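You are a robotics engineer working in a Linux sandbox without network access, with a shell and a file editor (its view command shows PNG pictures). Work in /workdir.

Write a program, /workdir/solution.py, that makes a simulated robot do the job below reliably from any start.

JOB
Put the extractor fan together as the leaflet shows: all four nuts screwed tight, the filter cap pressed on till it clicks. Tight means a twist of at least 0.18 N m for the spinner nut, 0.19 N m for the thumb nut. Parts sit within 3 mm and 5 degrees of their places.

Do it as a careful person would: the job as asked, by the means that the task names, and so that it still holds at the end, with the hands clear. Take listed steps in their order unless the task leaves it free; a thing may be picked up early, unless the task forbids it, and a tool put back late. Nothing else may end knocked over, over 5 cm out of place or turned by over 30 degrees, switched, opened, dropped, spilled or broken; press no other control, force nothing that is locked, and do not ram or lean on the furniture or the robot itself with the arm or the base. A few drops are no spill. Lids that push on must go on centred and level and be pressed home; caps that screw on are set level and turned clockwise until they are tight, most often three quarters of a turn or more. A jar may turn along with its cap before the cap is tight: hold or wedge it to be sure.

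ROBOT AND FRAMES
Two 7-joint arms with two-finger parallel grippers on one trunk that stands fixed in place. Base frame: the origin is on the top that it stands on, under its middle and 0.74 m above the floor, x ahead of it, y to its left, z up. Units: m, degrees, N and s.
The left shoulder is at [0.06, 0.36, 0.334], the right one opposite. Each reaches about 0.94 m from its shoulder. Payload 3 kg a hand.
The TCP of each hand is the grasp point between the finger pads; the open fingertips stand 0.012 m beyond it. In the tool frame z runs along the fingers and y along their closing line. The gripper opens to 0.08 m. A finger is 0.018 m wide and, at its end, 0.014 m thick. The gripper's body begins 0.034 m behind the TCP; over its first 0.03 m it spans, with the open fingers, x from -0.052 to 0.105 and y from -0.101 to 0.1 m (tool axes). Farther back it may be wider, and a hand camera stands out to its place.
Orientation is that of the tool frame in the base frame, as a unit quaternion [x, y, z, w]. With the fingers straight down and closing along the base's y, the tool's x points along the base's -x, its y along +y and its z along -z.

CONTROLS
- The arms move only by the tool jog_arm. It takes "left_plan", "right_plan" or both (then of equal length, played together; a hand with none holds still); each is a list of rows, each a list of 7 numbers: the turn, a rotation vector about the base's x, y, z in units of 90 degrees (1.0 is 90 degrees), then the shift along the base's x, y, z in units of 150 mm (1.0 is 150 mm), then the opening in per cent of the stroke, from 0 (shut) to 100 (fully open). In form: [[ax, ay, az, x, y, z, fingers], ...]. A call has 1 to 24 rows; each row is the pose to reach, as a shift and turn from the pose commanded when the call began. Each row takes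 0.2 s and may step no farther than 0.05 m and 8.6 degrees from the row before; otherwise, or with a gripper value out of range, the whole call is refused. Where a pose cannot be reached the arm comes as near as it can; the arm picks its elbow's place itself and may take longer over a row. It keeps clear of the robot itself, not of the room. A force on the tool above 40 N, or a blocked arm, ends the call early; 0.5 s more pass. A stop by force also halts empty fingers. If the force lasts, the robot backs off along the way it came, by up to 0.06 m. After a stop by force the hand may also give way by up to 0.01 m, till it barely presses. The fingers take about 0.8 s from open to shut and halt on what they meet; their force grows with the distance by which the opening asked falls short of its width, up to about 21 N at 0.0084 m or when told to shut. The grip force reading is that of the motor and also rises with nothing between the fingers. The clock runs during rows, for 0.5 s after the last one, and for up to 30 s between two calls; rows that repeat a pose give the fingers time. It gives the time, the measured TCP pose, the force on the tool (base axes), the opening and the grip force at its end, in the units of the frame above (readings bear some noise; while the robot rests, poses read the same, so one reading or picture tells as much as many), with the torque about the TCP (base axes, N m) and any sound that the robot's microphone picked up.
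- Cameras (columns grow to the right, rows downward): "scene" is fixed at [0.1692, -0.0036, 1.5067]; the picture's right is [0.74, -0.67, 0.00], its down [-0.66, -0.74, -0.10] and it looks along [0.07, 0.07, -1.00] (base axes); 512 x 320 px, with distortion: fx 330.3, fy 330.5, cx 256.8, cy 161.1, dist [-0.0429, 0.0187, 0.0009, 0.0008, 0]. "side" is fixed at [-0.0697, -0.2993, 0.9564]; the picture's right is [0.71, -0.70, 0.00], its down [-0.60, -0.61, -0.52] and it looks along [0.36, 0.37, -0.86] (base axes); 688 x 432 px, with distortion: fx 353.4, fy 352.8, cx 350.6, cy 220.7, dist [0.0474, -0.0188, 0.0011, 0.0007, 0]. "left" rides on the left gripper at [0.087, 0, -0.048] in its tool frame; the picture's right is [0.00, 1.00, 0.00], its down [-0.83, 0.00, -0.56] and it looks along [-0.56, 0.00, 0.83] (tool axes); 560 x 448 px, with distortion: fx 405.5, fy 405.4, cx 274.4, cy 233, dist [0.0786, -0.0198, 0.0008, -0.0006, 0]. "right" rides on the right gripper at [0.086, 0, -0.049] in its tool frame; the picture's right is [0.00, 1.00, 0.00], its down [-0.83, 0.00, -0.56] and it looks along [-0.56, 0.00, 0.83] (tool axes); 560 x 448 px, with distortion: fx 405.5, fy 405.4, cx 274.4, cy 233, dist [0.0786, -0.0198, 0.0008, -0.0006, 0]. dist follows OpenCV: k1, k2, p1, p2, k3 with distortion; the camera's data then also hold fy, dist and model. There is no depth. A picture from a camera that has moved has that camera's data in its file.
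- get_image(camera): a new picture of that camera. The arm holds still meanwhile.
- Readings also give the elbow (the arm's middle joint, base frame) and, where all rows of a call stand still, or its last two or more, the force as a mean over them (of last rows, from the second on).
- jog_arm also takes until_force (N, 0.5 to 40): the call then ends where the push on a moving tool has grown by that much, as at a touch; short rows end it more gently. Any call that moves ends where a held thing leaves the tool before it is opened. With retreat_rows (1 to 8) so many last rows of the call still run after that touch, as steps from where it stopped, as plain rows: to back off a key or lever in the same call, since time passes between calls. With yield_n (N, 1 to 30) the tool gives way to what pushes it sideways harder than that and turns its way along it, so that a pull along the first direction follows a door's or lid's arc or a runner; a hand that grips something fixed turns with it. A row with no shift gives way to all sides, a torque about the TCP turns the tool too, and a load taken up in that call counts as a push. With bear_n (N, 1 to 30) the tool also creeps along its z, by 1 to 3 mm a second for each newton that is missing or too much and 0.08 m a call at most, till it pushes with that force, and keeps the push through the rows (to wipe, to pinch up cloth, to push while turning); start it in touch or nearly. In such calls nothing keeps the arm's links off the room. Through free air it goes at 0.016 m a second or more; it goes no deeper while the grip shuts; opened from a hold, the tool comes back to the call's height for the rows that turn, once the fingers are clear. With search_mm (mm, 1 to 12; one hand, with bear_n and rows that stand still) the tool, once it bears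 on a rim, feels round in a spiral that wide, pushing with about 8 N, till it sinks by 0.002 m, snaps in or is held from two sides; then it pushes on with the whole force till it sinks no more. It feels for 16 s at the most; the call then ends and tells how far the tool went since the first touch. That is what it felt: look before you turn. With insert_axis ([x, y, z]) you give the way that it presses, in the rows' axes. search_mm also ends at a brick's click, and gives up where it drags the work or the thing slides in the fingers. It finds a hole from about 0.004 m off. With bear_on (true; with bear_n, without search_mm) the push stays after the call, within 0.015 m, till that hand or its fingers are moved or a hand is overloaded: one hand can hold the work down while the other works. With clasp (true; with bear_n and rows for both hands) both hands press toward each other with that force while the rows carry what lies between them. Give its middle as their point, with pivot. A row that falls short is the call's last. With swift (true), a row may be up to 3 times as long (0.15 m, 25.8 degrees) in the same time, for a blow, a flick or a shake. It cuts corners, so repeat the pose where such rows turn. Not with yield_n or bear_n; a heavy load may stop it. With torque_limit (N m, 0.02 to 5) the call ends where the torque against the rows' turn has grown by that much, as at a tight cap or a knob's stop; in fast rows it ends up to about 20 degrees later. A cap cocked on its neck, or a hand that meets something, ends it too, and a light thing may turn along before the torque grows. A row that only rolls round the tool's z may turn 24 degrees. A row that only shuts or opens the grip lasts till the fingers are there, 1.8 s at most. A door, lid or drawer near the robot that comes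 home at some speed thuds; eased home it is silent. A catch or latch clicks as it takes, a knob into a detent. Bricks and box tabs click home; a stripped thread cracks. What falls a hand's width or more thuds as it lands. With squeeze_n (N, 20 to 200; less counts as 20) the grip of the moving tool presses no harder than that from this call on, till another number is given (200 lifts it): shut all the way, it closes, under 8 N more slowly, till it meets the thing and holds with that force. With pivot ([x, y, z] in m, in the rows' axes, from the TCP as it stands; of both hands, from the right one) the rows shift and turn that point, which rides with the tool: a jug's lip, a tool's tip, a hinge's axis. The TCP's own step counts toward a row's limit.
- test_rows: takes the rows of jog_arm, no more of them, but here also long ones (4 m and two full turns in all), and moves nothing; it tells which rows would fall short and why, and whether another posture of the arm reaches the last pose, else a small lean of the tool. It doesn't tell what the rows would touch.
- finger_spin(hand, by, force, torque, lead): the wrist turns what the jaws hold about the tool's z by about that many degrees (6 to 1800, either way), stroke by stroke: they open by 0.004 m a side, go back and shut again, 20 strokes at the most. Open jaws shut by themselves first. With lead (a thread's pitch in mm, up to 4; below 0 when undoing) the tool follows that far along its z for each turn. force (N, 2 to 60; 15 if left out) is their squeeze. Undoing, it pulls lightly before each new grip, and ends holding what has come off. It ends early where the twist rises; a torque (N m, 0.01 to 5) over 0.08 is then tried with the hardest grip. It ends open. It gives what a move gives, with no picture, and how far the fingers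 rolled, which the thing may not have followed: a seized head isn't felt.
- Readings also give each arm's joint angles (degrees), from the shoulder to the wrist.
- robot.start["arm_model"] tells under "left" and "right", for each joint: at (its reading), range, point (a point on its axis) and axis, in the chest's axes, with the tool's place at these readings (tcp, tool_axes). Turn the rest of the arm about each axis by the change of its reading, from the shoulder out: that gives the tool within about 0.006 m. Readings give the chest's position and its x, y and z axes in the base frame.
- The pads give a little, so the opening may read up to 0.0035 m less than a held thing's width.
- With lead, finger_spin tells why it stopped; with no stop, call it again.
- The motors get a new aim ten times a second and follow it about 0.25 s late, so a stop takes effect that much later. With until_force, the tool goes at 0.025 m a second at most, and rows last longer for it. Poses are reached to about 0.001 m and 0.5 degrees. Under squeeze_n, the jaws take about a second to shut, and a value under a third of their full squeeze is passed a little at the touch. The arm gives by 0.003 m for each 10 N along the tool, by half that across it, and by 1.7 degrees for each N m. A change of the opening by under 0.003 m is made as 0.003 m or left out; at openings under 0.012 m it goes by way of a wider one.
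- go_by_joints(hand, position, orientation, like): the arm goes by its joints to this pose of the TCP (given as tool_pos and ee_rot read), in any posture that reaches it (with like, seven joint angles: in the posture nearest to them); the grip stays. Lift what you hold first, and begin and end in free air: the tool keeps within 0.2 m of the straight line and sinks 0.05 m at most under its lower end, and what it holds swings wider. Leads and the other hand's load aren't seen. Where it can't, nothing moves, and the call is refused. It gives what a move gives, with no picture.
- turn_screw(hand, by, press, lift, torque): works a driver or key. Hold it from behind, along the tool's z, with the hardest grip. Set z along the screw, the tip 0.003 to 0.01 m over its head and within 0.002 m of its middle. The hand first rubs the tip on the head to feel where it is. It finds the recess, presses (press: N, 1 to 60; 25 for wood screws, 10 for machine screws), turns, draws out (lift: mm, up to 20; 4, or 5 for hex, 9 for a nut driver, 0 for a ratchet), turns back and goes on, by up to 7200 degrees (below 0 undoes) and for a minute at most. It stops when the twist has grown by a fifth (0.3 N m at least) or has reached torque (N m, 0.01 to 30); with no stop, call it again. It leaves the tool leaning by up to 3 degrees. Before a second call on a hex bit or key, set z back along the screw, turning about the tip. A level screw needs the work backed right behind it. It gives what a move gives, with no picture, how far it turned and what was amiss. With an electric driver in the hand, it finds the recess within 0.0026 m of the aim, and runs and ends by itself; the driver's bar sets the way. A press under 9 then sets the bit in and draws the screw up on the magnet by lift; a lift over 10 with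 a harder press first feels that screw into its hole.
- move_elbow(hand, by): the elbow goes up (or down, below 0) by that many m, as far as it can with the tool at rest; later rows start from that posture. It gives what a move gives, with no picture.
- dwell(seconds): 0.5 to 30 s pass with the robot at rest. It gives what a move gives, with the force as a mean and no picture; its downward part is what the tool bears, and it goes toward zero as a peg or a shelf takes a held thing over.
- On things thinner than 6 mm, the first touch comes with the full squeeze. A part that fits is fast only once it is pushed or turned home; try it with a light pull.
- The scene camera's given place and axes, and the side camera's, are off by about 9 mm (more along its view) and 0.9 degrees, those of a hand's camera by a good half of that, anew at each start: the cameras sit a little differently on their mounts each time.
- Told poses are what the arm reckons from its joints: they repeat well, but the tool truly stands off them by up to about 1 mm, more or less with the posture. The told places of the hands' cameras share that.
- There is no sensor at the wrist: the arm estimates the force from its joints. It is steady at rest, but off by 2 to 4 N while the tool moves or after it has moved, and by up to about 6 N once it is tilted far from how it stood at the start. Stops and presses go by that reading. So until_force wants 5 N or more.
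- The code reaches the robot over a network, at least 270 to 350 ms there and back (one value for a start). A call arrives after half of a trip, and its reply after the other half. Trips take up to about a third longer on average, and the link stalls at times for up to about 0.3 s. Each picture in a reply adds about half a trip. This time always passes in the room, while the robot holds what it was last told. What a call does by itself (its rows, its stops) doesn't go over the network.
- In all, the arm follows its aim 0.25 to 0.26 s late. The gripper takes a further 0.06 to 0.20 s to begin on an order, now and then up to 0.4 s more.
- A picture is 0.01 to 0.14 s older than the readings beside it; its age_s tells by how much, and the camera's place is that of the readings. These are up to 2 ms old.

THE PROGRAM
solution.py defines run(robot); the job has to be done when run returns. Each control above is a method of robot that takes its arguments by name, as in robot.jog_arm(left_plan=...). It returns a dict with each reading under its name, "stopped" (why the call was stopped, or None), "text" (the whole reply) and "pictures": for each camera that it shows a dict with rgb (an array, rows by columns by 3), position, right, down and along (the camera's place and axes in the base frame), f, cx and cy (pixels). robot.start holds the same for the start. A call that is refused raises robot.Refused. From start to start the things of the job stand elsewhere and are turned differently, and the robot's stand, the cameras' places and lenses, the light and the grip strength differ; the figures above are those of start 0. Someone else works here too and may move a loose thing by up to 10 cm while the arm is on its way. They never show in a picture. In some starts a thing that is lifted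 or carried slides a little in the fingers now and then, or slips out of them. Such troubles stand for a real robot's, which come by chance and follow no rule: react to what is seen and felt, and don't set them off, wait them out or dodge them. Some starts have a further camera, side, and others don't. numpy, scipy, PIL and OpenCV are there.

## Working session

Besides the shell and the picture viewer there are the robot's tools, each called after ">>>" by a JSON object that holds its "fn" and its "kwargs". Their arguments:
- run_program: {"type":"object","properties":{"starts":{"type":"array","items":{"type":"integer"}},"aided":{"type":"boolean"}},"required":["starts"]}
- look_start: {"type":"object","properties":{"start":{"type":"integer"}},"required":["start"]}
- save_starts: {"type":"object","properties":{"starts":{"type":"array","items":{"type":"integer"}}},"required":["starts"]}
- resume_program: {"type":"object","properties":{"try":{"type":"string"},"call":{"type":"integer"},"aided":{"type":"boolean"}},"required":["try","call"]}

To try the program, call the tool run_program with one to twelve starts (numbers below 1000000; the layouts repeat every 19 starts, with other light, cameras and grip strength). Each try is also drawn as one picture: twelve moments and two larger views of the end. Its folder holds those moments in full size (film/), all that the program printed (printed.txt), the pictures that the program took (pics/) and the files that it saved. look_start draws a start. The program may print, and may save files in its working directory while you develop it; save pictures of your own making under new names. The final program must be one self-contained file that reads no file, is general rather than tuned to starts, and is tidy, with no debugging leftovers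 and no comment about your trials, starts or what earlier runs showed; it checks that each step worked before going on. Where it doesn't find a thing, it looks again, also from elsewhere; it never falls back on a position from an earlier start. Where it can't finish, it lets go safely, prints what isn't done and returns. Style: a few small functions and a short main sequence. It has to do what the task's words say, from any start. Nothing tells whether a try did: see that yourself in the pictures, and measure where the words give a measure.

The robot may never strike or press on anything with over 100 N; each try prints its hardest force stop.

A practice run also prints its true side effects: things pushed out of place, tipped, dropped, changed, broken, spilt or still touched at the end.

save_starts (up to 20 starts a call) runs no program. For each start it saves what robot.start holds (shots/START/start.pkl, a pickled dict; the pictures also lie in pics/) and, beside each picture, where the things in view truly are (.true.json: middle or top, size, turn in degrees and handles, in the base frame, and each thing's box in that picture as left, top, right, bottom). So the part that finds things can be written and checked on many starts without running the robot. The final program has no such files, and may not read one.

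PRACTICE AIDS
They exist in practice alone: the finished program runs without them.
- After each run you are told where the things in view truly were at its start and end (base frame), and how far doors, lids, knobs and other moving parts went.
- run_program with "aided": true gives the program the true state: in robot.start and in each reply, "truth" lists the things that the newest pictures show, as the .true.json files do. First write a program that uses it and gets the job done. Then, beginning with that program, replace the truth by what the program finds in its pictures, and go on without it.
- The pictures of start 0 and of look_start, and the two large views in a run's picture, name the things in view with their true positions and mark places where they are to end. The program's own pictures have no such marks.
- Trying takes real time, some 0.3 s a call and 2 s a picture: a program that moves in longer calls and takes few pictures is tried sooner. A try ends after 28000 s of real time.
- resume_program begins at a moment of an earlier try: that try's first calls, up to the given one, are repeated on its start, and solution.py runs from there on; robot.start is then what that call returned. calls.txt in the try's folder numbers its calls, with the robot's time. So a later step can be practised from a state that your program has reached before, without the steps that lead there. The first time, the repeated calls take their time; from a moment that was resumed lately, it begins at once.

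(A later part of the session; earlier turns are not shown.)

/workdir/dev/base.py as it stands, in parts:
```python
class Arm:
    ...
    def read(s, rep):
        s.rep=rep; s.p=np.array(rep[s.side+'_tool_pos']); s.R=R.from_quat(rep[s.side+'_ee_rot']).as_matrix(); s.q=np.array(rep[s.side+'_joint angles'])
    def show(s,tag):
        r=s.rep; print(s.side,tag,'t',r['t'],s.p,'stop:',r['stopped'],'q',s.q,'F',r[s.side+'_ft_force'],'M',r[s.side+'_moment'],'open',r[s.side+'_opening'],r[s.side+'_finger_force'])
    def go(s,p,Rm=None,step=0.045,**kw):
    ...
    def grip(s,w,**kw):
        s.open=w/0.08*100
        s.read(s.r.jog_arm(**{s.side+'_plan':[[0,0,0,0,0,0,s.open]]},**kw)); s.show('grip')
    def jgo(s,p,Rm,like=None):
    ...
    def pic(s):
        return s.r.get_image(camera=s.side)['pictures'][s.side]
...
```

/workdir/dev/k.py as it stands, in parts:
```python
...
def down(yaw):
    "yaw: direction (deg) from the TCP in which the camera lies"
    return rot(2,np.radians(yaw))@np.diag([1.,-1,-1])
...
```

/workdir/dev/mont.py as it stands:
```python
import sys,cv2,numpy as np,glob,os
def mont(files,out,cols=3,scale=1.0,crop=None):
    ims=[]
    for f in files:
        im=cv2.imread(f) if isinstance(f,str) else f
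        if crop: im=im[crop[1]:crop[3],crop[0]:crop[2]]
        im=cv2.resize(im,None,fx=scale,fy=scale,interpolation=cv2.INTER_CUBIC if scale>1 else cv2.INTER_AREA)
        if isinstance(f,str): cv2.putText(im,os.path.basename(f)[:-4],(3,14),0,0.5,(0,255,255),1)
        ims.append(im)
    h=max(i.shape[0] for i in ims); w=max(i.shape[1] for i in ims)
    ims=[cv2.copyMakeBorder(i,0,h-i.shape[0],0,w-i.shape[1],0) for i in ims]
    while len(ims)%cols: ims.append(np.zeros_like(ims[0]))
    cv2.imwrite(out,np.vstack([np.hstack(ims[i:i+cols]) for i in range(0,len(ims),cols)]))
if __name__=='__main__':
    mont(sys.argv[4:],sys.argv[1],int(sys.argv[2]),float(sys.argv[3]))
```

View /workdir/tmp/a.png

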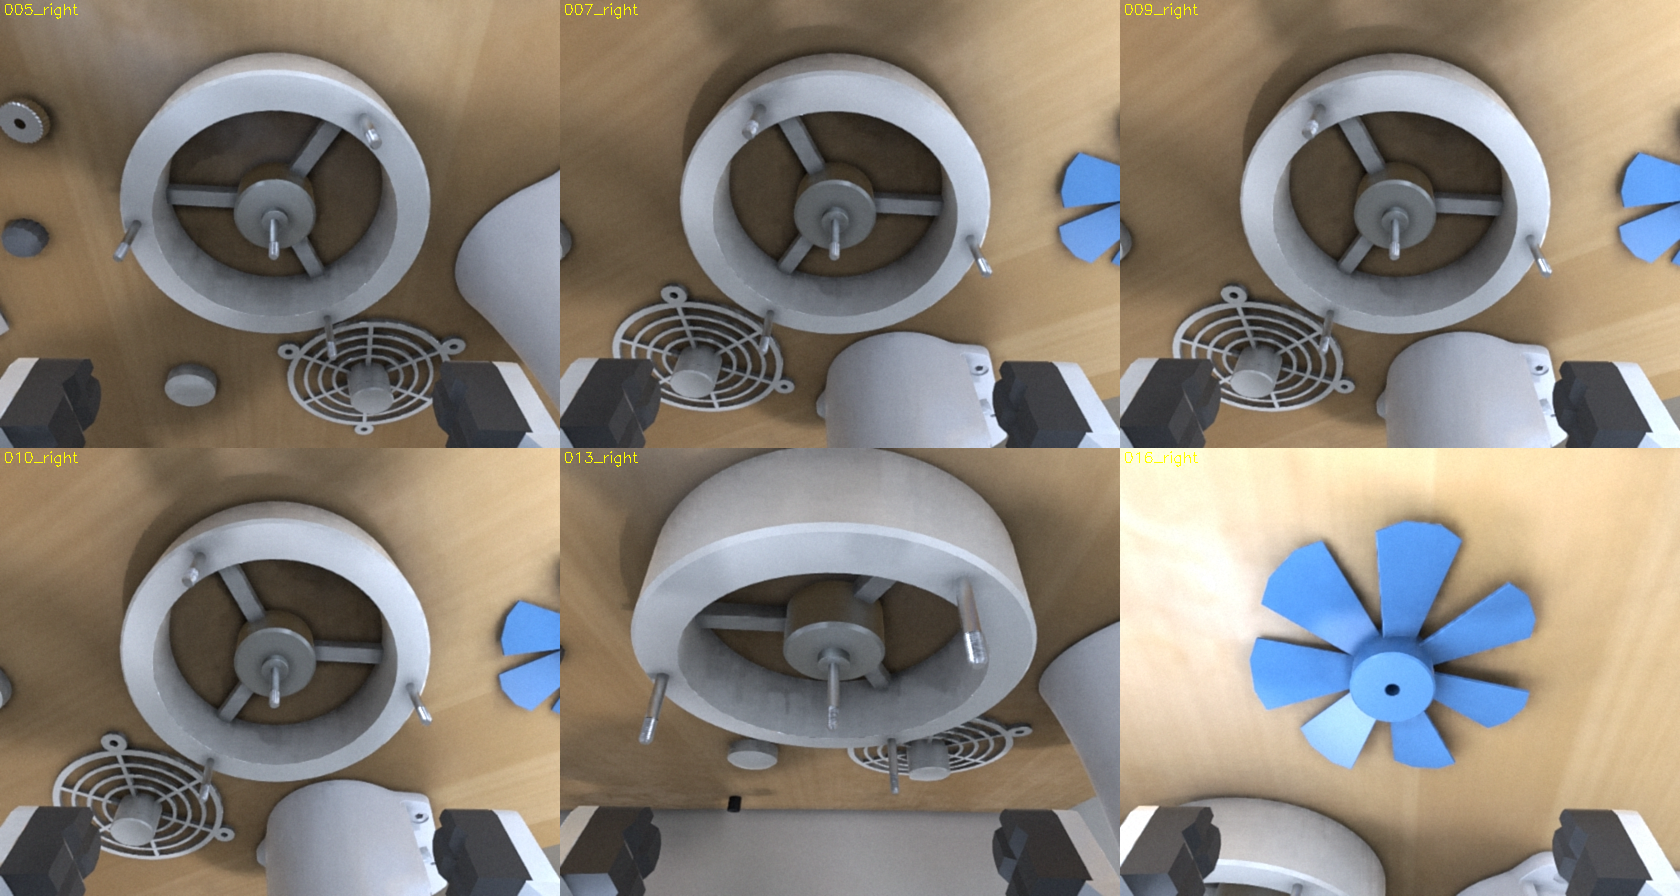

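View /workdir/tmp/b.png

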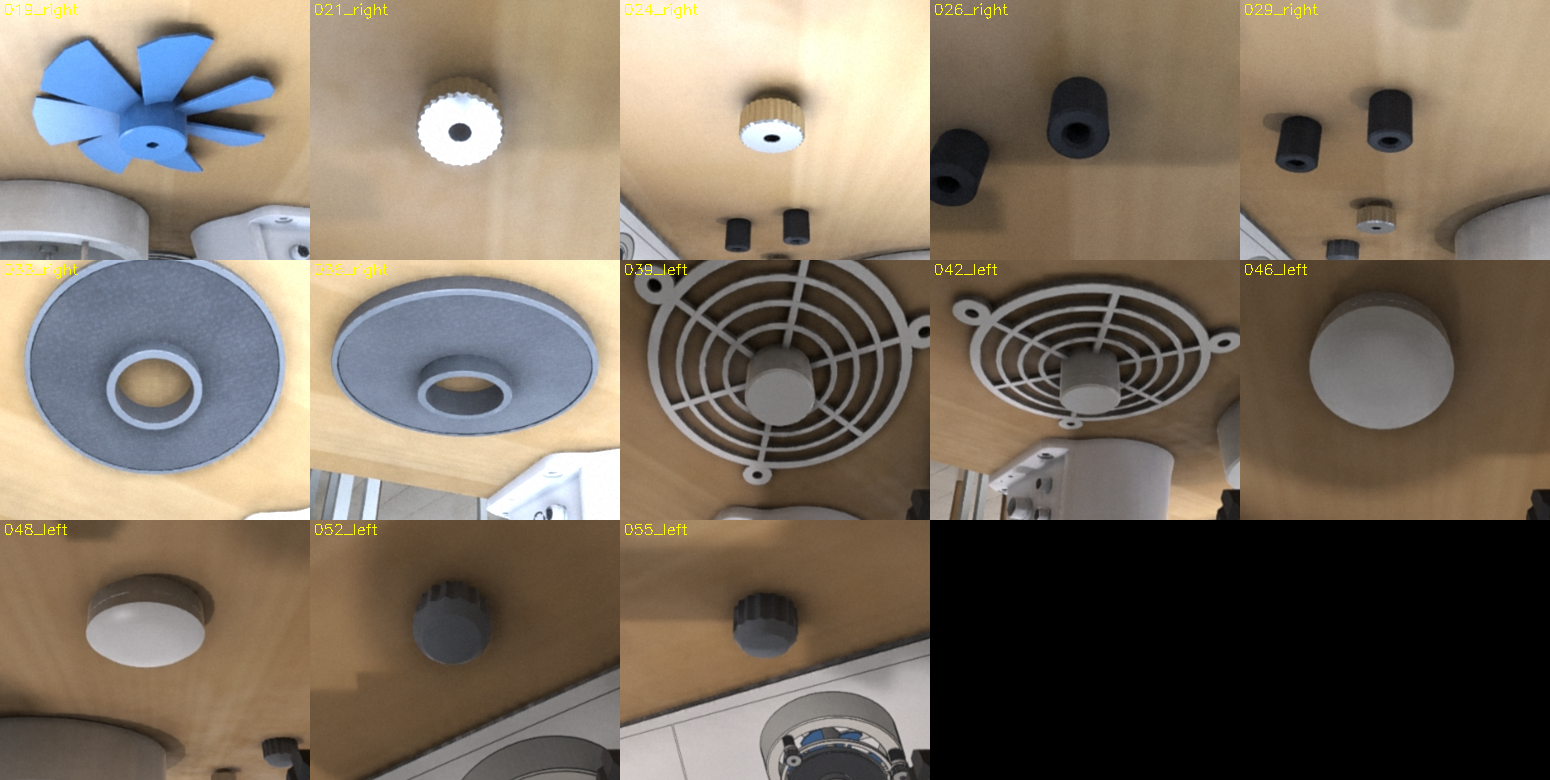

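```bash
cd /workdir; cat > dev/meas.py <<'EOF'
import numpy as np, cv2, json
from scipy.spatial.transform import Rotation as R
from scipy.optimize import least_squares
from scipy.ndimage import map_coordinates
np.set_printoptions(precision=4,suppress=True,linewidth=160)
class V:
    def __init__(s,f):
        s.bgr=cv2.imread(f+'.png'); j=json.load(open(f+'.json')); s.j=j
        s.p0=np.array(j['position']); s.R0=R.from_matrix(np.array([j['right'],j['down'],j['along']]).T).as_matrix()
        s.im=cv2.GaussianBlur(s.bgr.astype(np.float32),(0,0),0.6); s.set(np.zeros(6))
    def set(s,c):
        s.p=s.p0+s.R0@c[:3]; s.R=s.R0@R.from_rotvec(c[3:]).as_matrix()
    def proj(s,P):
        X=(P-s.p)@s.R; x,y=X[:,0]/X[:,2],X[:,1]/X[:,2]; k1,k2,p1,p2,_=s.j['dist']; r=x*x+y*y; g=1+k1*r+k2*r*r
        return np.c_[(x*g+2*p1*x*y+p2*(r+2*x*x))*s.j['f']+s.j['cx'],(y*g+p1*(r+2*y*y)+2*p2*x*y)*s.j['fy']+s.j['cy']]
    def edges(s,P,T,rng):
        u=s.proj(P); t=s.proj(P+T*1e-4)-u; t/=np.linalg.norm(t,axis=1)[:,None]; n=np.c_[t[:,1],-t[:,0]]
        d=np.arange(-rng-1,rng+1.01,0.5)
        pr=0
        for k in (-1,0,1):
            g=u[:,None]+d[None,:,None]*n[:,None]+k*t[:,None]
            pr=pr+cv2.remap(s.im,g[...,0].astype(np.float32),g[...,1].astype(np.float32),cv2.INTER_LINEAR,borderMode=cv2.BORDER_REPLICATE)/3
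        G=np.linalg.norm(pr[:,2:]-pr[:,:-2],axis=2); d=d[1:-1]
        pk=(G[:,1:-1]>=G[:,:-2])&(G[:,1:-1]>G[:,2:])
        sc=np.sqrt(G[:,1:-1])*pk*np.exp(-0.5*(d[1:-1]/(0.7*rng))**2); i=sc.argmax(1)+1; a=np.arange(len(P))
        y0,y1,y2=G[a,i-1],G[a,i],G[a,i+1]; off=d[i]+0.25*(y0-y2)/np.minimum(y0-2*y1+y2,-1e-6)
        ok=(sc.max(1)>0)&(y1>5)&(u[:,0]>3)&(u[:,0]<556)&(u[:,1]>3)&(u[:,1]<444)
        return u+off[:,None]*n,n,ok
def circ(v,c,z,r,n=60,part=None):
    a0=np.arctan2(v.p0[1]-c[1],v.p0[0]-c[0])
    a=a0+(np.linspace(0,2*np.pi,n,endpoint=False) if part is None else np.radians(np.linspace(*part,n)))
    return np.c_[c[0]+r*np.cos(a),c[1]+r*np.sin(a),z+0*a],np.c_[-np.sin(a),np.cos(a),0*a]
def sil(v,c,z0,z1,r,n=8):
    d=v.p[:2]-c[:2]; a0=np.arctan2(d[1],d[0]); b=np.arccos(min(1,r/np.linalg.norm(d)))
    a=np.repeat([a0-b,a0+b],n); z=np.tile(np.linspace(z0,z1,n),2)
    return np.c_[c[0]+r*np.cos(a),c[1]+r*np.sin(a),z],np.c_[0*a,0*a,1+0*a]
def cat(l): return np.vstack([x[0] for x in l]),np.vstack([x[1] for x in l])
CAL=['c0','c1','c2','c3','c4','c5']
def fit(views,model,par,free,ranges=(8,5,3,2,1.5,1.5)):
    def get(x):
        q=dict(par); q.update(zip(free,x))
        for v in views: v.set(np.array([q[k] for k in CAL]))
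        return q
    x=np.array([par[k] for k in free])
    for rng in ranges:
        q=get(x); E=[v.edges(*model(v,q),rng) for v in views]; x0=x.copy()
        def res(x):
            q=get(x)
            return np.concatenate([((v.proj(model(v,q)[0])-e)*n).sum(1)[ok] for v,(e,n,ok) in zip(views,E)]+[(x-x0)*30])
        r=least_squares(res,x,loss='cauchy',f_scale=rng/4,x_scale=1e-3,max_nfev=20); x=r.x
    print('median res',np.median(np.abs(r.fun)),len(r.fun)); par.update(get(x)); print({k:round(float(par[k]),5) for k in free})
def draw(v,P,crop=None,s=2):
    im=cv2.resize(v.bgr,None,fx=s,fy=s,interpolation=cv2.INTER_CUBIC)
    for u in v.proj(P): cv2.circle(im,tuple(int(k) for k in np.round(((u+0.5)*s-0.5)*16)),16,(0,0,255),-1,cv2.LINE_AA,4)
    return im if crop is None else im[crop[1]*s:crop[3]*s,crop[0]*s:crop[2]*s]
def tri(vs,us):
    r=least_squares(lambda P:np.concatenate([v.proj(P[None])[0]-u for v,u in zip(vs,us)]),[0.3,0.3,0.03]); return r.x,r.fun
EOF
cat > tmp/m1.py <<'EOF'
import sys; sys.path.insert(0,'dev')
from meas import *; from mont import mont
vs=[V(f'runs/003_start0/pics/{n:03d}_right') for n in (5,7,13)]
print(tri(vs,[(274,254),(275,254),(272,275)]))
print(tri(vs,[(374,143),(426,272),(418,212)]))
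print(tri(vs,[(118,258),(189,135),(86,290)]))
print(tri(vs,[(274,213),(275,213),(274,198)]))
def housing(v,q):
    c=np.array([q['x'],q['y']]); l=[circ(v,c,q['H'],q['Ri'],70),circ(v,c,q['H']-0.0015,q['Ro'],50,(100,260)),circ(v,c,0,q['Ro'],20,(-25,25)),circ(v,c,q['hz'],q['hr'],40),sil(v,c,q['hz']+0.012,q['sz']-0.003,q['sr'])]
    for k in range(3):
        a=q['a']+k*2*np.pi/3; s=c+q['R']*np.array([np.cos(a),np.sin(a)])
        l+=[sil(v,s,q['H']+0.003,0.080,q['sr'],12)]
    return cat(l)
par=dict(zip(CAL,np.zeros(6)),x=0.276,y=0.308,H=0.05,Ri=0.078,Ro=0.098,hz=0.035,hr=0.025,sz=0.07,sr=0.003,R=0.088,a=np.radians(-3))
mont([draw(v,housing(v,par)[0],s=1) for v in vs],'tmp/a.png',3)
EOF
python3 tmp/m1.py
```

```text
(array([0.2773, 0.3082, 0.0668]), array([-0.9668,  0.2488,  0.2236,  0.557 ,  0.3936, -0.4469]))
(array([0.2286, 0.2333, 0.078 ]), array([-0.028 ,  1.0355,  0.9801,  0.6785, -0.4092, -0.7483]))
(array([0.3666, 0.304 , 0.0767]), array([ 0.3329,  1.0149,  0.4457, -0.64  , -0.0096, -0.1302]))
(array([0.2769, 0.3083, 0.0186]), array([-0.1235,  0.2191,  0.1737,  0.898 , -0.5024, -0.5766]))
```

View /workdir/tmp/a.png

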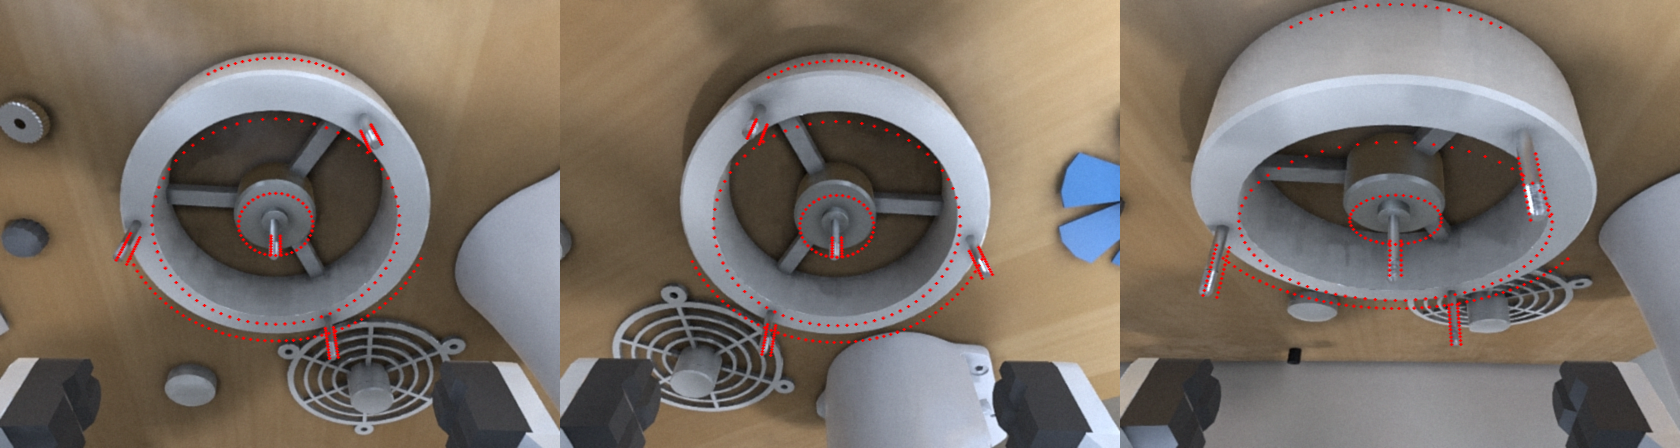

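```bash
cd /workdir; cat > tmp/m1.py <<'EOF'
import sys; sys.path.insert(0,'dev')
from meas import *; from mont import mont
vs=[V(f'runs/003_start0/pics/{n:03d}_right') for n in (5,7,13)]
def housing(v,q):
    c=np.array([q['x'],q['y']]); l=[circ(v,c,q['H'],q['Ri'],40,(-70,70)),circ(v,c,q['H2'],q['Ro'],50,(100,260)),circ(v,c,0,q['Ro'],20,(-25,25)),circ(v,c,0,q['Ri'],30,(130,230)),circ(v,c,q['hz'],q['hr'],20,(100,260)),sil(v,c,q['hz']+0.012,q['sz']-0.003,q['sr'])]
    for k in range(3):
        a=q['a']+k*2*np.pi/3; s=c+q['R']*np.array([np.cos(a),np.sin(a)])
        l+=[sil(v,s,q['H']+0.003,0.080,q['sr'],12)]
    return cat(l)
par=dict(zip(CAL,np.zeros(6)),x=0.276,y=0.308,H=0.046,H2=0.044,Ri=0.078,Ro=0.098,hz=0.024,hr=0.026,sz=0.07,sr=0.003,R=0.088,a=np.radians(-3))
fit(vs,housing,par,CAL+['a'],(8,6,4,3))
fit(vs,housing,par,CAL+['a','x','y','H','H2','Ri','hz','hr','sr','R'],(4,3,2,2,1.5,1.5))
for v in vs: v.set(np.array([par[k] for k in CAL]))
print(tri(vs,[(274,254),(275,254),(272,275)]))
print(tri(vs,[(374,143),(426,272),(418,212)]))
print(tri(vs,[(118,258),(189,135),(86,290)]))
mont([draw(v,housing(v,par)[0],c,s=2) for v,c in zip(vs[::2],[(100,30,450,380),(60,0,500,350)])],'tmp/a.png',2)
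EOF
python3 tmp/m1.py
```

```text
median res 0.559219637485938 669
{'c0': 0.0021, 'c1': 0.00264, 'c2': 0.00151, 'c3': -0.0012, 'c4': -0.00496, 'c5': -0.01044, 'a': -0.04996}
median res 0.1880065440857932 691
{'c0': 0.00223, 'c1': 0.00135, 'c2': 0.00154, 'c3': -0.00748, 'c4': -0.0083, 'c5': -0.00677, 'a': -0.05541, 'x': 0.27662, 'y': 0.30911, 'H': 0.0446, 'H2': 0.04433, 'Ri': 0.07819, 'hz': 0.0284, 'hr': 0.02738, 'sr': 0.00289, 'R': 0.08852}
(array([0.2766, 0.3088, 0.07  ]), array([-0.2491, -0.8384, -0.5112, -0.0774,  0.4664,  0.5081]))
(array([0.2283, 0.235 , 0.0798]), array([ 1.4714, -0.434 , -0.0924,  0.1445, -1.0558,  0.0689]))
(array([0.3645, 0.3043, 0.0807]), array([ 0.697 , -0.6671, -0.2883, -0.8959,  0.3473,  0.9677]))
```

View /workdir/tmp/a.png

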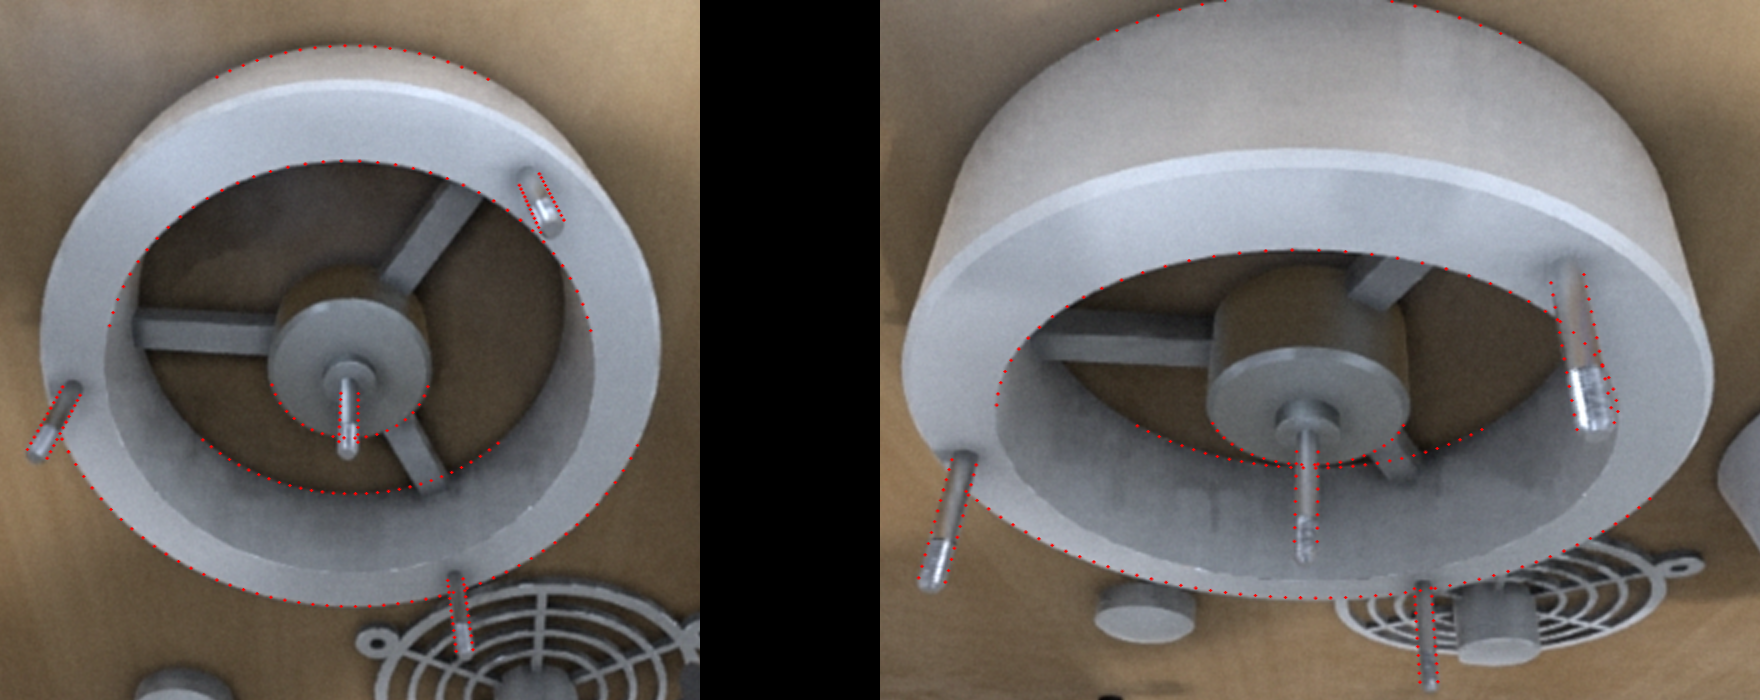

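```bash
cd /workdir; cat >> dev/base.py <<'EOF'
def truth(robot,name,cam='scene'):
    r=robot.get_image(camera=cam)
    out=[t for t in r['truth'] if t['name']==name]
    print('truth',name,[(t['centre'],t['yaw'],t['tilt'],t['foot_top_z']) for t in out]); return out
def still(a,n=1,**kw):
    a.read(a.r.jog_arm(**{a.side+'_plan':[[0,0,0,0,0,0,a.open]]*n},**kw)); a.show(f'still {kw}'); print('   ',[l for l in a.rep['text'].split('\n') if not l.startswith(('left_','right_','chest','t:'))])
def spin(a,**kw):
    a.read(a.r.finger_spin(hand=a.side,**kw)); a.show(f'spin {kw}'); print('   ',[l for l in a.rep['text'].split('\n') if not l.startswith(('left_','right_','chest','t:'))]); a.open=a.rep[a.side+'_opening']/0.08*100
EOF
cat > dev/e2.py <<'EOF'
def run(robot):
    L=Arm(robot,'left'); A=Arm(robot,'right')
    L.jgo([0.35,0.62,0.25],down(180))
    A.jgo([0.35,0.1,0.35],down(-90))
    A.jgo([0.276,0.308,0.14],down(-90)); A.grip(0.04)
    A.go([0.276,0.308,0.058],down(-90)); A.pic(); still(A,3); A.grip(0)
    A.go([0.276,0.308,0.105]); still(A,3); A.pic(); truth(robot,'fan housing')
    A.go([0.305,-0.03,0.105],step=0.03); A.go([0.305,-0.03,0.056],until_force=6); A.grip(0.04); A.go([0.305,-0.03,0.15])
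    h=truth(robot,'fan housing')[0]; H=np.array(h['centre'])
    A.grip(0.06)
    A.jgo([0.172,0.104,0.12],down(-70),like=[70,15,0,140,0,30,0]); A.go([0.172,0.104,0.028]); A.pic(); A.grip(0); A.pic(); A.go([0.172,0.104,0.13]); still(A,3); A.pic()
    A.jgo([H[0],H[1],0.13],down(-70));  A.go([H[0],H[1],0.105],down(-70)); A.pic(); truth(robot,'impeller')
    A.go([H[0],H[1],0.055],until_force=6); A.pic(); truth(robot,'impeller')
    still(A,2,bear_n=8,search_mm=4); truth(robot,'impeller')
    A.grip(0.06); A.go([H[0],H[1],0.15]); A.pic(); truth(robot,'impeller'); truth(robot,'fan housing')
EOF
cat dev/k.py dev/base.py dev/e2.py > solution.py
```

```text
(no output)
```

>>> {"fn": "run_program", "kwargs": {"starts": [0], "aided": true}}

```text
start 0: the program ran to its end; ended at 57 s after 40 calls; force stops 0; side effects: none; picture: runs/004_start0/film.png
truly, at the start (base frame, m): fan housing middle [0.276, 0.308, 0.042], turned -93.0 degrees; impeller middle [0.172, 0.104, 0.013], turned -100.0 degrees; rubber sleeve middle [0.422, 0.13, 0.01], turned -8.0 degrees; rubber sleeve middle [0.463, 0.149, 0.01], turned -143.0 degrees; rubber sleeve middle [0.422, 0.716, 0.01], turned -76.0 degrees; fan grille middle [0.184, 0.523, 0.015], turned 4.0 degrees; grease filter middle [0.131, -0.15, 0.009], turned 94.0 degrees; spinner nut middle [0.467, 0.342, 0.01], turned -79.0 degrees; thumb nut middle [0.433, 0.25, 0.008], turned -68.0 degrees; thumb nut middle [0.391, -0.239, 0.008], turned 111.0 degrees; thumb nut middle [0.437, 0.0, 0.008], turned -39.0 degrees; filter cap middle [0.362, 0.525, 0.009], turned 105.0 degrees; leaflet middle [0.62, 0.237, 0.133], turned -88.0 degrees; leaflet middle [0.624, -0.445, 0.133], turned -90.0 degrees
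truly, at the end (base frame, m): fan housing middle [0.305, -0.03, 0.042], turned -96.0 degrees; impeller middle [0.305, -0.032, 0.049], turned -99.0 degrees; rubber sleeve middle [0.422, 0.13, 0.01], turned -8.0 degrees; rubber sleeve middle [0.463, 0.149, 0.01], turned -143.0 degrees; rubber sleeve middle [0.422, 0.716, 0.01], turned -76.0 degrees; fan grille middle [0.184, 0.523, 0.015], turned 4.0 degrees; grease filter middle [0.131, -0.15, 0.009], turned 94.0 degrees; spinner nut middle [0.467, 0.342, 0.01], turned -79.0 degrees; thumb nut middle [0.433, 0.25, 0.008], turned -68.0 degrees; thumb nut middle [0.391, -0.239, 0.008], turned 111.0 degrees; thumb nut middle [0.437, 0.0, 0.008], turned -39.0 degrees; filter cap middle [0.362, 0.525, 0.009], turned 105.0 degrees; pot brush middle [0.335, -0.355, 0.041], turned -180.0 degrees; leaflet middle [0.62, 0.237, 0.133], turned -88.0 degrees
139.6  -4.8  15.3 -30.2] F [-0.4, -1.0, 0.2] M [-0.07, 0.06, 0.11] open 0.0394 21.2
right go [0.172 0.104 0.13 ] t 38.4 [0.1714 0.1035 0.1301] stop: None q [ 69.1   9.1   7.1 142.   -1.8  29.  -32.3] F [-0.5, 1.0, -1.5] M [-0.18, -0.05, 0.04] open 0.0394 21.5
right still {} t 39.8 [0.1714 0.1038 0.1301] stop: None q [ 69.1   9.1   7.1 142.   -1.8  29.  -32.3] F [-0.5, 1.0, -1.5] M [-0.17, -0.05, 0.04] open 0.0394 20.8
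    ["right joints allow a turn about the tool's z of: [160.0, -180.0]"]
right jgo [ 0.305 -0.03   0.13 ] [ 83.   1. -29. 154.   1.  25. -57.] t 42.2 [ 0.3047 -0.0306  0.1302] stop: None q [ 74.2   0.3 -20.7 154.5  -0.3  25.1 -56.3] F [-0.5, 0.9, 0.1] M [-0.16, -0.11, 0.09] open 0.0394 21.0
right go [ 0.305 -0.03   0.105] t 43.2 [ 0.3059 -0.0301  0.1049] stop: None q [ 73.6   5.4 -19.3 154.1   5.8  20.8 -60.9] F [-0.9, 0.7, -0.8] M [-0.08, -0.23, -0.01] open 0.0394 21.0
truth impeller [([0.304, -0.029, 0.089], -100.0, 0, [0.076, 0.102])]
right go [ 0.305 -0.03   0.055] t 46.0 [ 0.3054 -0.0301  0.0892] stop: stopped in row 1 (right hand): the force on the tool changed by as much as was asked; the commanded pose now lies on the row's line, as far along as the tool got q [ 78.6   8.8 -22.9 153.8  11.8  18.4 -65.3] F [-1.2, -0.3, 1.0] M [0.03, -0.2, 0.36] open 0.0394 21.0
truth impeller [([0.305, -0.031, 0.074], -100.0, 8, [0.048, 0.1])]
right still {'bear_n': 8, 'search_mm': 4} t 52.2 [ 0.306  -0.0318  0.0644] stop: stopped in row 2 (right hand): it sank and bears again, or is held from two sides; the commanded pose is now the measured one q [ 73.8  13.5 -16.8 153.3  20.3  13.7 -72.2] F [-0.1, -0.5, 0.2] M [0.0, -0.21, -0.03] open 0.0394 21.5
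    ["right joints allow a turn about the tool's z of: [220.0, -200.0]", 'the right tool went since the first touch: [0.0006, -0.0017, -0.0246]', 'stopped in row 2 (right hand): it sank and bears again, or is held from two sides; the commanded pose is now the measured one']
truth impeller [([0.305, -0.032, 0.049], -99.0, 1, [0.034, 0.064])]
right grip t 54.1 [ 0.3061 -0.0318  0.0643] stop: None q [ 73.8  13.5 -16.8 153.3  20.3  13.7 -72.2] F [0.2, -0.4, 0.2] M [-0.01, -0.2, -0.02] open 0.0605 0.0
right go [ 0.305 -0.03   0.15 ] t 55.3 [ 0.3051 -0.0307  0.1504] stop: None q [ 77.9  -3.7 -25.2 154.9  -1.5  27.5 -55.9] F [-0.8, 0.4, 0.1] M [-0.09, -0.11, 0.13] open 0.0605 0.1
truth impeller [([0.305, -0.032, 0.049], -99.0, 0, [0.036, 0.062])]
truth fan housing [([0.305, -0.03, 0.042], -96.0, 0, [0.0, 0.083])]
```

```bash
cd /workdir; sed -i 's/^def truth(robot,name,cam=.scene.):/def truth(robot,name,cam="right"):/' dev/base.py; head -24 runs/004_start0/printed.txt | cut -c1-230; cat runs/004_start0/calls.txt | tail -2; python3 dev/mont.py tmp/a.png 4 0.75 $(ls runs/004_start0/pics/*right.png | tail -8)
```

```text
left jgo [0.35 0.62 0.25] [-40. -21.  -2. 154.  -1.  47. -41.] t 1.7 [0.3497 0.6203 0.2497] stop: None q [-37.9 -21.   -4.2 153.9  -1.8  46.9 -40.6] F [-1.1, -1.1, -0.3] M [0.14, -0.02, -0.06] open 0.08 0.1
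right jgo [0.35 0.1  0.35] [ 24.  -2.  34. 118.   1.  64. -33.] t 4.1 [0.3495 0.1006 0.3505] stop: None q [ 33.1  -1.5  24.5 117.4   0.9  64.  -33.1] F [-0.7, 0.5, -0.7] M [0.09, -0.17, -0.02] open 0.08 0.0
refused [0.276, 0.308, 0.14] [ 53.  42.  23.  89. -20.  53.  -7.] it found no way there; nothing moved
right grip t 5.9 [0.3498 0.1002 0.3497] stop: None q [ 33.1  -1.5  24.5 117.5   0.8  63.9 -32.7] F [-0.4, 0.0, -0.6] M [0.06, -0.16, 0.0] open 0.04 0.0
right go [0.276 0.308 0.058] t 8.5 [0.2767 0.3079 0.058 ] stop: None q [ 55.2  50.2  20.3  87.7 -21.5  46.2  -6.1] F [-0.8, 1.4, 0.3] M [-0.24, -0.02, 0.2] open 0.04 0.1
right still {} t 10.5 [0.2766 0.3078 0.0582] stop: None q [ 55.2  50.1  20.3  88.  -21.6  45.9  -6. ] F [-0.6, 1.1, -0.1] M [-0.17, -0.06, 0.14] open 0.04 0.1
    ["right joints allow a turn about the tool's z of: [60.0, -220.0]"]
right grip t 11.9 [0.2764 0.3078 0.0582] stop: None q [ 55.3  50.   20.2  88.1 -21.7  45.8  -5.9] F [-1.9, 0.8, -0.1] M [-0.18, -0.16, 0.12] open 0.0058 20.0
right go [0.276 0.308 0.105] t 13.8 [0.2757 0.3077 0.1042] stop: None q [ 42.1  50.9  38.   87.9 -36.2  54.2   1.2] F [-0.5, 0.9, -10.2] M [0.03, -0.14, 0.08] open 0.0058 20.7
right still {} t 15.3 [0.2757 0.3074 0.1047] stop: None q [ 42.   50.7  38.   88.  -36.2  54.1   1.2] F [-0.6, 0.7, -10.7] M [0.04, -0.16, 0.07] open 0.0058 20.7
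    ["right joints allow a turn about the tool's z of: [0.0, -220.0]"]
truth fan housing [([0.276, 0.308, 0.088], -94.0, 0, [0.046, 0.13])]
right go [ 0.305 -0.03   0.105] t 20.2 [ 0.306  -0.0289  0.1057] stop: None q [ -3.4   8.9  53.  153.4 -19.1  22.4 -23.3] F [-0.5, 1.3, -7.9] M [-0.07, 0.01, 0.13] open 0.0058 21.0
right go [ 0.305 -0.03   0.056] t 23.3 [ 0.3048 -0.0302  0.0587] stop: stopped in row 2 (right hand): the force on the tool changed by as much as was asked; the commanded pose now lies on the row's line, as far along as the tool g
right grip t 25.9 [ 0.304  -0.0305  0.0592] stop: None q [  6.8  19.2  38.5 150.7 -40.9  18.4  -7.3] F [-0.8, 0.8, 0.5] M [-0.12, 0.05, 0.09] open 0.04 0.0
right go [ 0.305 -0.03   0.15 ] t 27.3 [ 0.3051 -0.0302  0.1498] stop: None q [ -8.8  -6.5  64.3 154.1  12.1  29.3 -45.7] F [-0.5, 0.3, 1.3] M [0.06, 0.03, 0.07] open 0.04 0.0
truth fan housing [([0.305, -0.03, 0.042], -96.0, 0, [0.0, 0.083])]
right grip t 29.3 [ 0.3053 -0.0302  0.1497] stop: None q [ -8.9  -6.4  64.3 154.   11.7  29.4 -45.3] F [-0.4, 0.2, 1.0] M [0.05, 0.04, 0.08] open 0.0598 0.1
right jgo [0.172 0.104 0.12 ] [ 74.  11.   2. 142.  -1.  27. -33.] t 32.6 [0.1718 0.1039 0.1196] stop: None q [ 71.6  10.6   4.7 142.   -1.4  27.5 -32.6] F [-1.5, 1.2, 1.2] M [-0.11, -0.17, 0.22] open 0.0598 0.0
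right go [0.172 0.104 0.028] t 34.1 [0.1722 0.1041 0.0284] stop: None q [ 72.   25.3   3.5 139.5  -4.8  15.4 -30.2] F [-0.6, -1.3, 0.2] M [-0.07, 0.02, 0.13] open 0.0598 0.1
right grip t 36.5 [0.1724 0.1039 0.0285] stop: None q [ 72.   25.3   3.5 139.6  -4.8  15.3 -30.2] F [-0.4, -1.0, 0.2] M [-0.07, 0.06, 0.11] open 0.0394 21.2
right go [0.172 0.104 0.13 ] t 38.4 [0.1714 0.1035 0.1301] stop: None q [ 69.1   9.1   7.1 142.   -1.8  29.  -32.3] F [-0.5, 1.0, -1.5] M [-0.18, -0.05, 0.04] open 0.0394 21.5
right still {} t 39.8 [0.1714 0.1038 0.1301] stop: None q [ 69.1   9.1   7.1 142.   -1.8  29.  -32.3] F [-0.5, 1.0, -1.5] M [-0.17, -0.05, 0.04] open 0.0394 20.8
    ["right joints allow a turn about the tool's z of: [160.0, -180.0]"]
38 56.2 s get_image
39 56.6 s get_image
```

View /workdir/tmp/a.png

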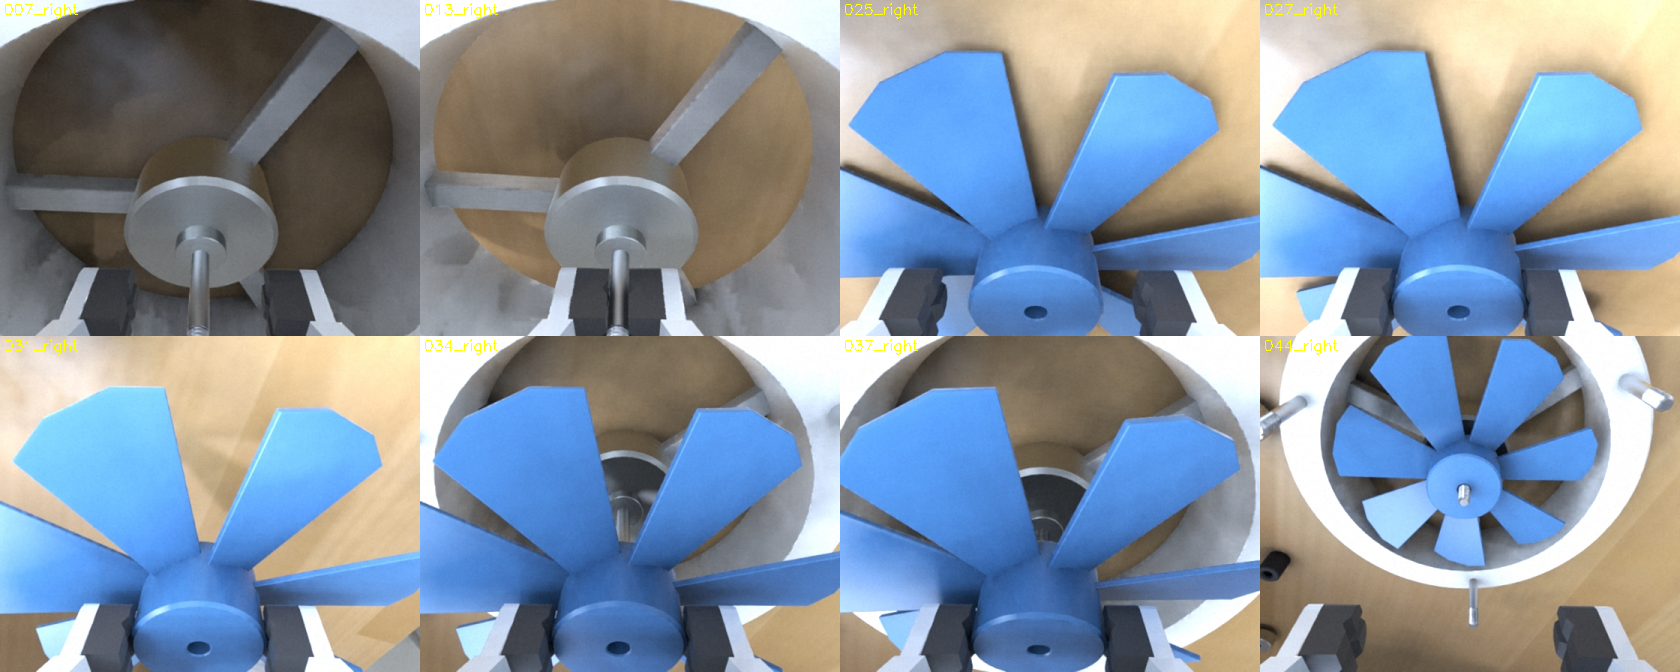

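```bash
cd /workdir; cat > dev/e3.py <<'EOF'
def run(robot):
    L=Arm(robot,'left'); A=Arm(robot,'right')
    A.jgo([0.35,-0.35,0.3],down(180))
    L.grip(0.05)
    L.jgo([0.467,0.342,0.12],down(170)); L.go([0.467,0.342,0.018],down(170)); L.pic(); L.grip(0); L.go([0.467,0.342,0.14]); L.pic()
    H=[0.305,-0.0305]
    L.jgo([*H,0.13],down(135)); L.go([*H,0.10],down(135)); truth(robot,'spinner nut','left')
    L.go([*H,0.075],until_force=5); truth(robot,'spinner nut','left')
    still(L,2,bear_n=5,search_mm=3); truth(robot,'spinner nut','left')
    for i in range(3):
        spin(L,by=360,lead=1.5,torque=0.25); truth(robot,'spinner nut','left')
    L.go([*H,0.15]); truth(robot,'fan housing','left')
EOF
cat dev/k.py dev/base.py dev/e3.py > solution.py
```

```text
(no output)
```

>>> {"fn": "resume_program", "kwargs": {"try": "runs/004_start0", "call": 36, "aided": true}}

```text
start 0: the program ran to its end; ended at 162 s after 23 calls; force stops 0; side effects: none; picture: runs/005_start0/film.png
truly, at the start (base frame, m): fan housing middle [0.276, 0.308, 0.042], turned -93.0 degrees; impeller middle [0.172, 0.104, 0.013], turned -100.0 degrees; rubber sleeve middle [0.422, 0.13, 0.01], turned -8.0 degrees; rubber sleeve middle [0.463, 0.149, 0.01], turned -143.0 degrees; rubber sleeve middle [0.422, 0.716, 0.01], turned -76.0 degrees; fan grille middle [0.184, 0.523, 0.015], turned 4.0 degrees; grease filter middle [0.131, -0.15, 0.009], turned 94.0 degrees; spinner nut middle [0.467, 0.342, 0.01], turned -79.0 degrees; thumb nut middle [0.433, 0.25, 0.008], turned -68.0 degrees; thumb nut middle [0.391, -0.239, 0.008], turned 111.0 degrees; thumb nut middle [0.437, 0.0, 0.008], turned -39.0 degrees; filter cap middle [0.362, 0.525, 0.009],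 turned 105.0 degrees; leaflet middle [0.62, 0.237, 0.133], turned -88.0 degrees; leaflet middle [0.624, -0.445, 0.133], turned -90.0 degrees
truly, at the end (base frame, m): fan housing middle [0.303, -0.027, 0.042], turned -96.0 degrees; impeller middle [0.303, -0.029, 0.049], turned -100.0 degrees; rubber sleeve middle [0.422, 0.13, 0.01], turned -8.0 degrees; rubber sleeve middle [0.463, 0.149, 0.01], turned -143.0 degrees; rubber sleeve middle [0.422, 0.716, 0.01], turned -76.0 degrees; fan grille middle [0.184, 0.523, 0.015], turned 4.0 degrees; grease filter middle [0.131, -0.15, 0.009], turned 94.0 degrees; spinner nut middle [0.303, -0.027, 0.075], turned -120.0 degrees; thumb nut middle [0.433, 0.25, 0.008], turned -68.0 degrees; thumb nut middle [0.391, -0.239, 0.008], turned 111.0 degrees; thumb nut middle [0.437, 0.0, 0.008], turned -39.0 degrees; filter cap middle [0.362, 0.525, 0.009], turned 105.0 degrees; pot brush middle [0.335, -0.355, 0.041], turned -180.0 degrees; pump collar middle [0.355, -0.465, 0.015], turned 180.0 degrees; brush cup middle [0.23, -0.39, 0.024], turned -180.0 degrees; amber soap bottle middle [0.36, -0.55, 0.052], turned -94.0 degrees
.3 [ 0.3052 -0.0311  0.1002] stop: None q [ 44.8  12.   12.1 145.   -6.5  23.1  17.8] F [0.2, -0.5, -2.7] M [0.13, 0.27, 0.1] open 0.0269 21.1
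truth spinner nut [([0.305, -0.03, 0.092], -114.0, 0, [0.082, 0.102])]
left go [ 0.305  -0.0305  0.075 ] t 77.4 [ 0.3054 -0.0304  0.0915] stop: stopped in row 1 (left hand): the force on the tool changed by as much as was asked; the commanded pose now lies on the row's line, as far along as the tool got q [ 45.   13.4  11.7 144.9  -7.4  21.8  18.3] F [0.2, -0.8, -2.4] M [0.18, 0.2, 0.06] open 0.0269 21.1
truth spinner nut [([0.305, -0.03, 0.083], -116.0, 8, [0.071, 0.096])]
left still {'bear_n': 5, 'search_mm': 3} t 83.9 [ 0.3054 -0.0301  0.0859] stop: stopped in row 2 (left hand): it sank and bears again, or is held from two sides; the commanded pose is now the measured one q [ 45.3  14.3  11.3 144.5  -8.3  21.7  19. ] F [-0.2, -1.4, -0.8] M [0.24, 0.22, 0.14] open 0.0266 20.7
    ["left joints allow a turn about the tool's z of: [260.0, -150.0]", 'the left tool went since the first touch: [-0.0001, 0.0004, -0.0038]', 'stopped in row 2 (left hand): it sank and bears again, or is held from two sides; the commanded pose is now the measured one']
truth spinner nut [([0.304, -0.029, 0.078], -120.0, 0, [0.068, 0.088])]
left spin {'by': 360, 'lead': 1.5, 'torque': 0.25} t 103.4 [ 0.3039 -0.0283  0.0849] stop: None q [   5.3   22.1   47.   142.8  -38.1   26.8 -140. ] F [0.4, 0.6, -0.9] M [-0.02, 0.08, -0.02] open 0.0416 0.1
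    ['fingers rolled: 360.0', 'strokes: 3']
truth spinner nut [([0.304, -0.028, 0.077], -120.0, 0, [0.067, 0.087])]
left spin {'by': 360, 'lead': 1.5, 'torque': 0.25} t 131.3 [ 0.3038 -0.0278  0.0846] stop: None q [   2.    23.6   49.9  142.6  -41.4   27.8 -137.9] F [-0.1, 0.4, -1.3] M [0.0, 0.1, -0.11] open 0.0416 0.1
    ['fingers rolled: 360.0', 'strokes: 3']
truth spinner nut [([0.304, -0.028, 0.076], -120.0, 0, [0.066, 0.086])]
left spin {'by': 360, 'lead': 1.5, 'torque': 0.25} t 159.2 [ 0.3032 -0.0273  0.0836] stop: None q [   0.2   24.5   51.2  142.8  -44.3   27.8 -135.9] F [1.3, 0.8, -2.5] M [-0.1, 0.2, -0.16] open 0.0416 0.2
    ['fingers rolled: 360.0', 'strokes: 3']
truth spinner nut [([0.303, -0.027, 0.075], -120.0, 0, [0.065, 0.085])]
left go [ 0.305  -0.0305  0.15  ] t 160.9 [ 0.3052 -0.0301  0.1498] stop: None q [ -17.3   14.4   72.4  144.4  -26.1   33.1 -148.7] F [0.2, -0.5, -1.7] M [0.04, 0.15, -0.13] open 0.0416 0.1
truth fan housing [([0.303, -0.027, 0.042], -96.0, 0, [0.0, 0.083])]
```

```bash
cd /workdir; tail -5 runs/005_start0/calls.txt; cat > dev/e4.py <<'EOF'
def run(robot):
    L=Arm(robot,'left'); A=Arm(robot,'right')
    for i in range(2):
        spin(L,by=1800,lead=1.0,torque=0.25); truth(robot,'spinner nut','left')
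    L.go(L.p+[0,0,0.07]); h=truth(robot,'fan housing','left')[0]
    H=np.array(h['centre'][:2])
    L.jgo([0.35,0.62,0.25],down(180))
    A.grip(0.035)
    for k,p in enumerate([(0.422,0.13),(0.463,0.149)]):
        a=np.radians(h['yaw']+90+120*k); S=H+0.088*np.array([np.cos(a),np.sin(a)])
        A.jgo([*p,0.12],down(-150),like=[50,20,0,120,0,40,0]); A.go([*p,0.018],down(-150)); A.grip(0); A.go([*p,0.14]); A.pic()
        A.jgo([*S,0.14],down(-150)); A.go([*S,0.11],down(-150)); truth(robot,'rubber sleeve')
        A.go([*S,0.06],until_force=5); truth(robot,'rubber sleeve')
        if A.p[2]>0.07: still(A,2,bear_n=5,search_mm=3); truth(robot,'rubber sleeve')
        A.grip(0.035); A.go([*S,0.14]); truth(robot,'rubber sleeve')
EOF
cat dev/k.py dev/base.py dev/e4.py > solution.py
```

```text
55 131.6 s get_image
56 159.2 s finger_spin
57 159.6 s get_image
58 160.9 s jog_arm
59 161.3 s get_image
```

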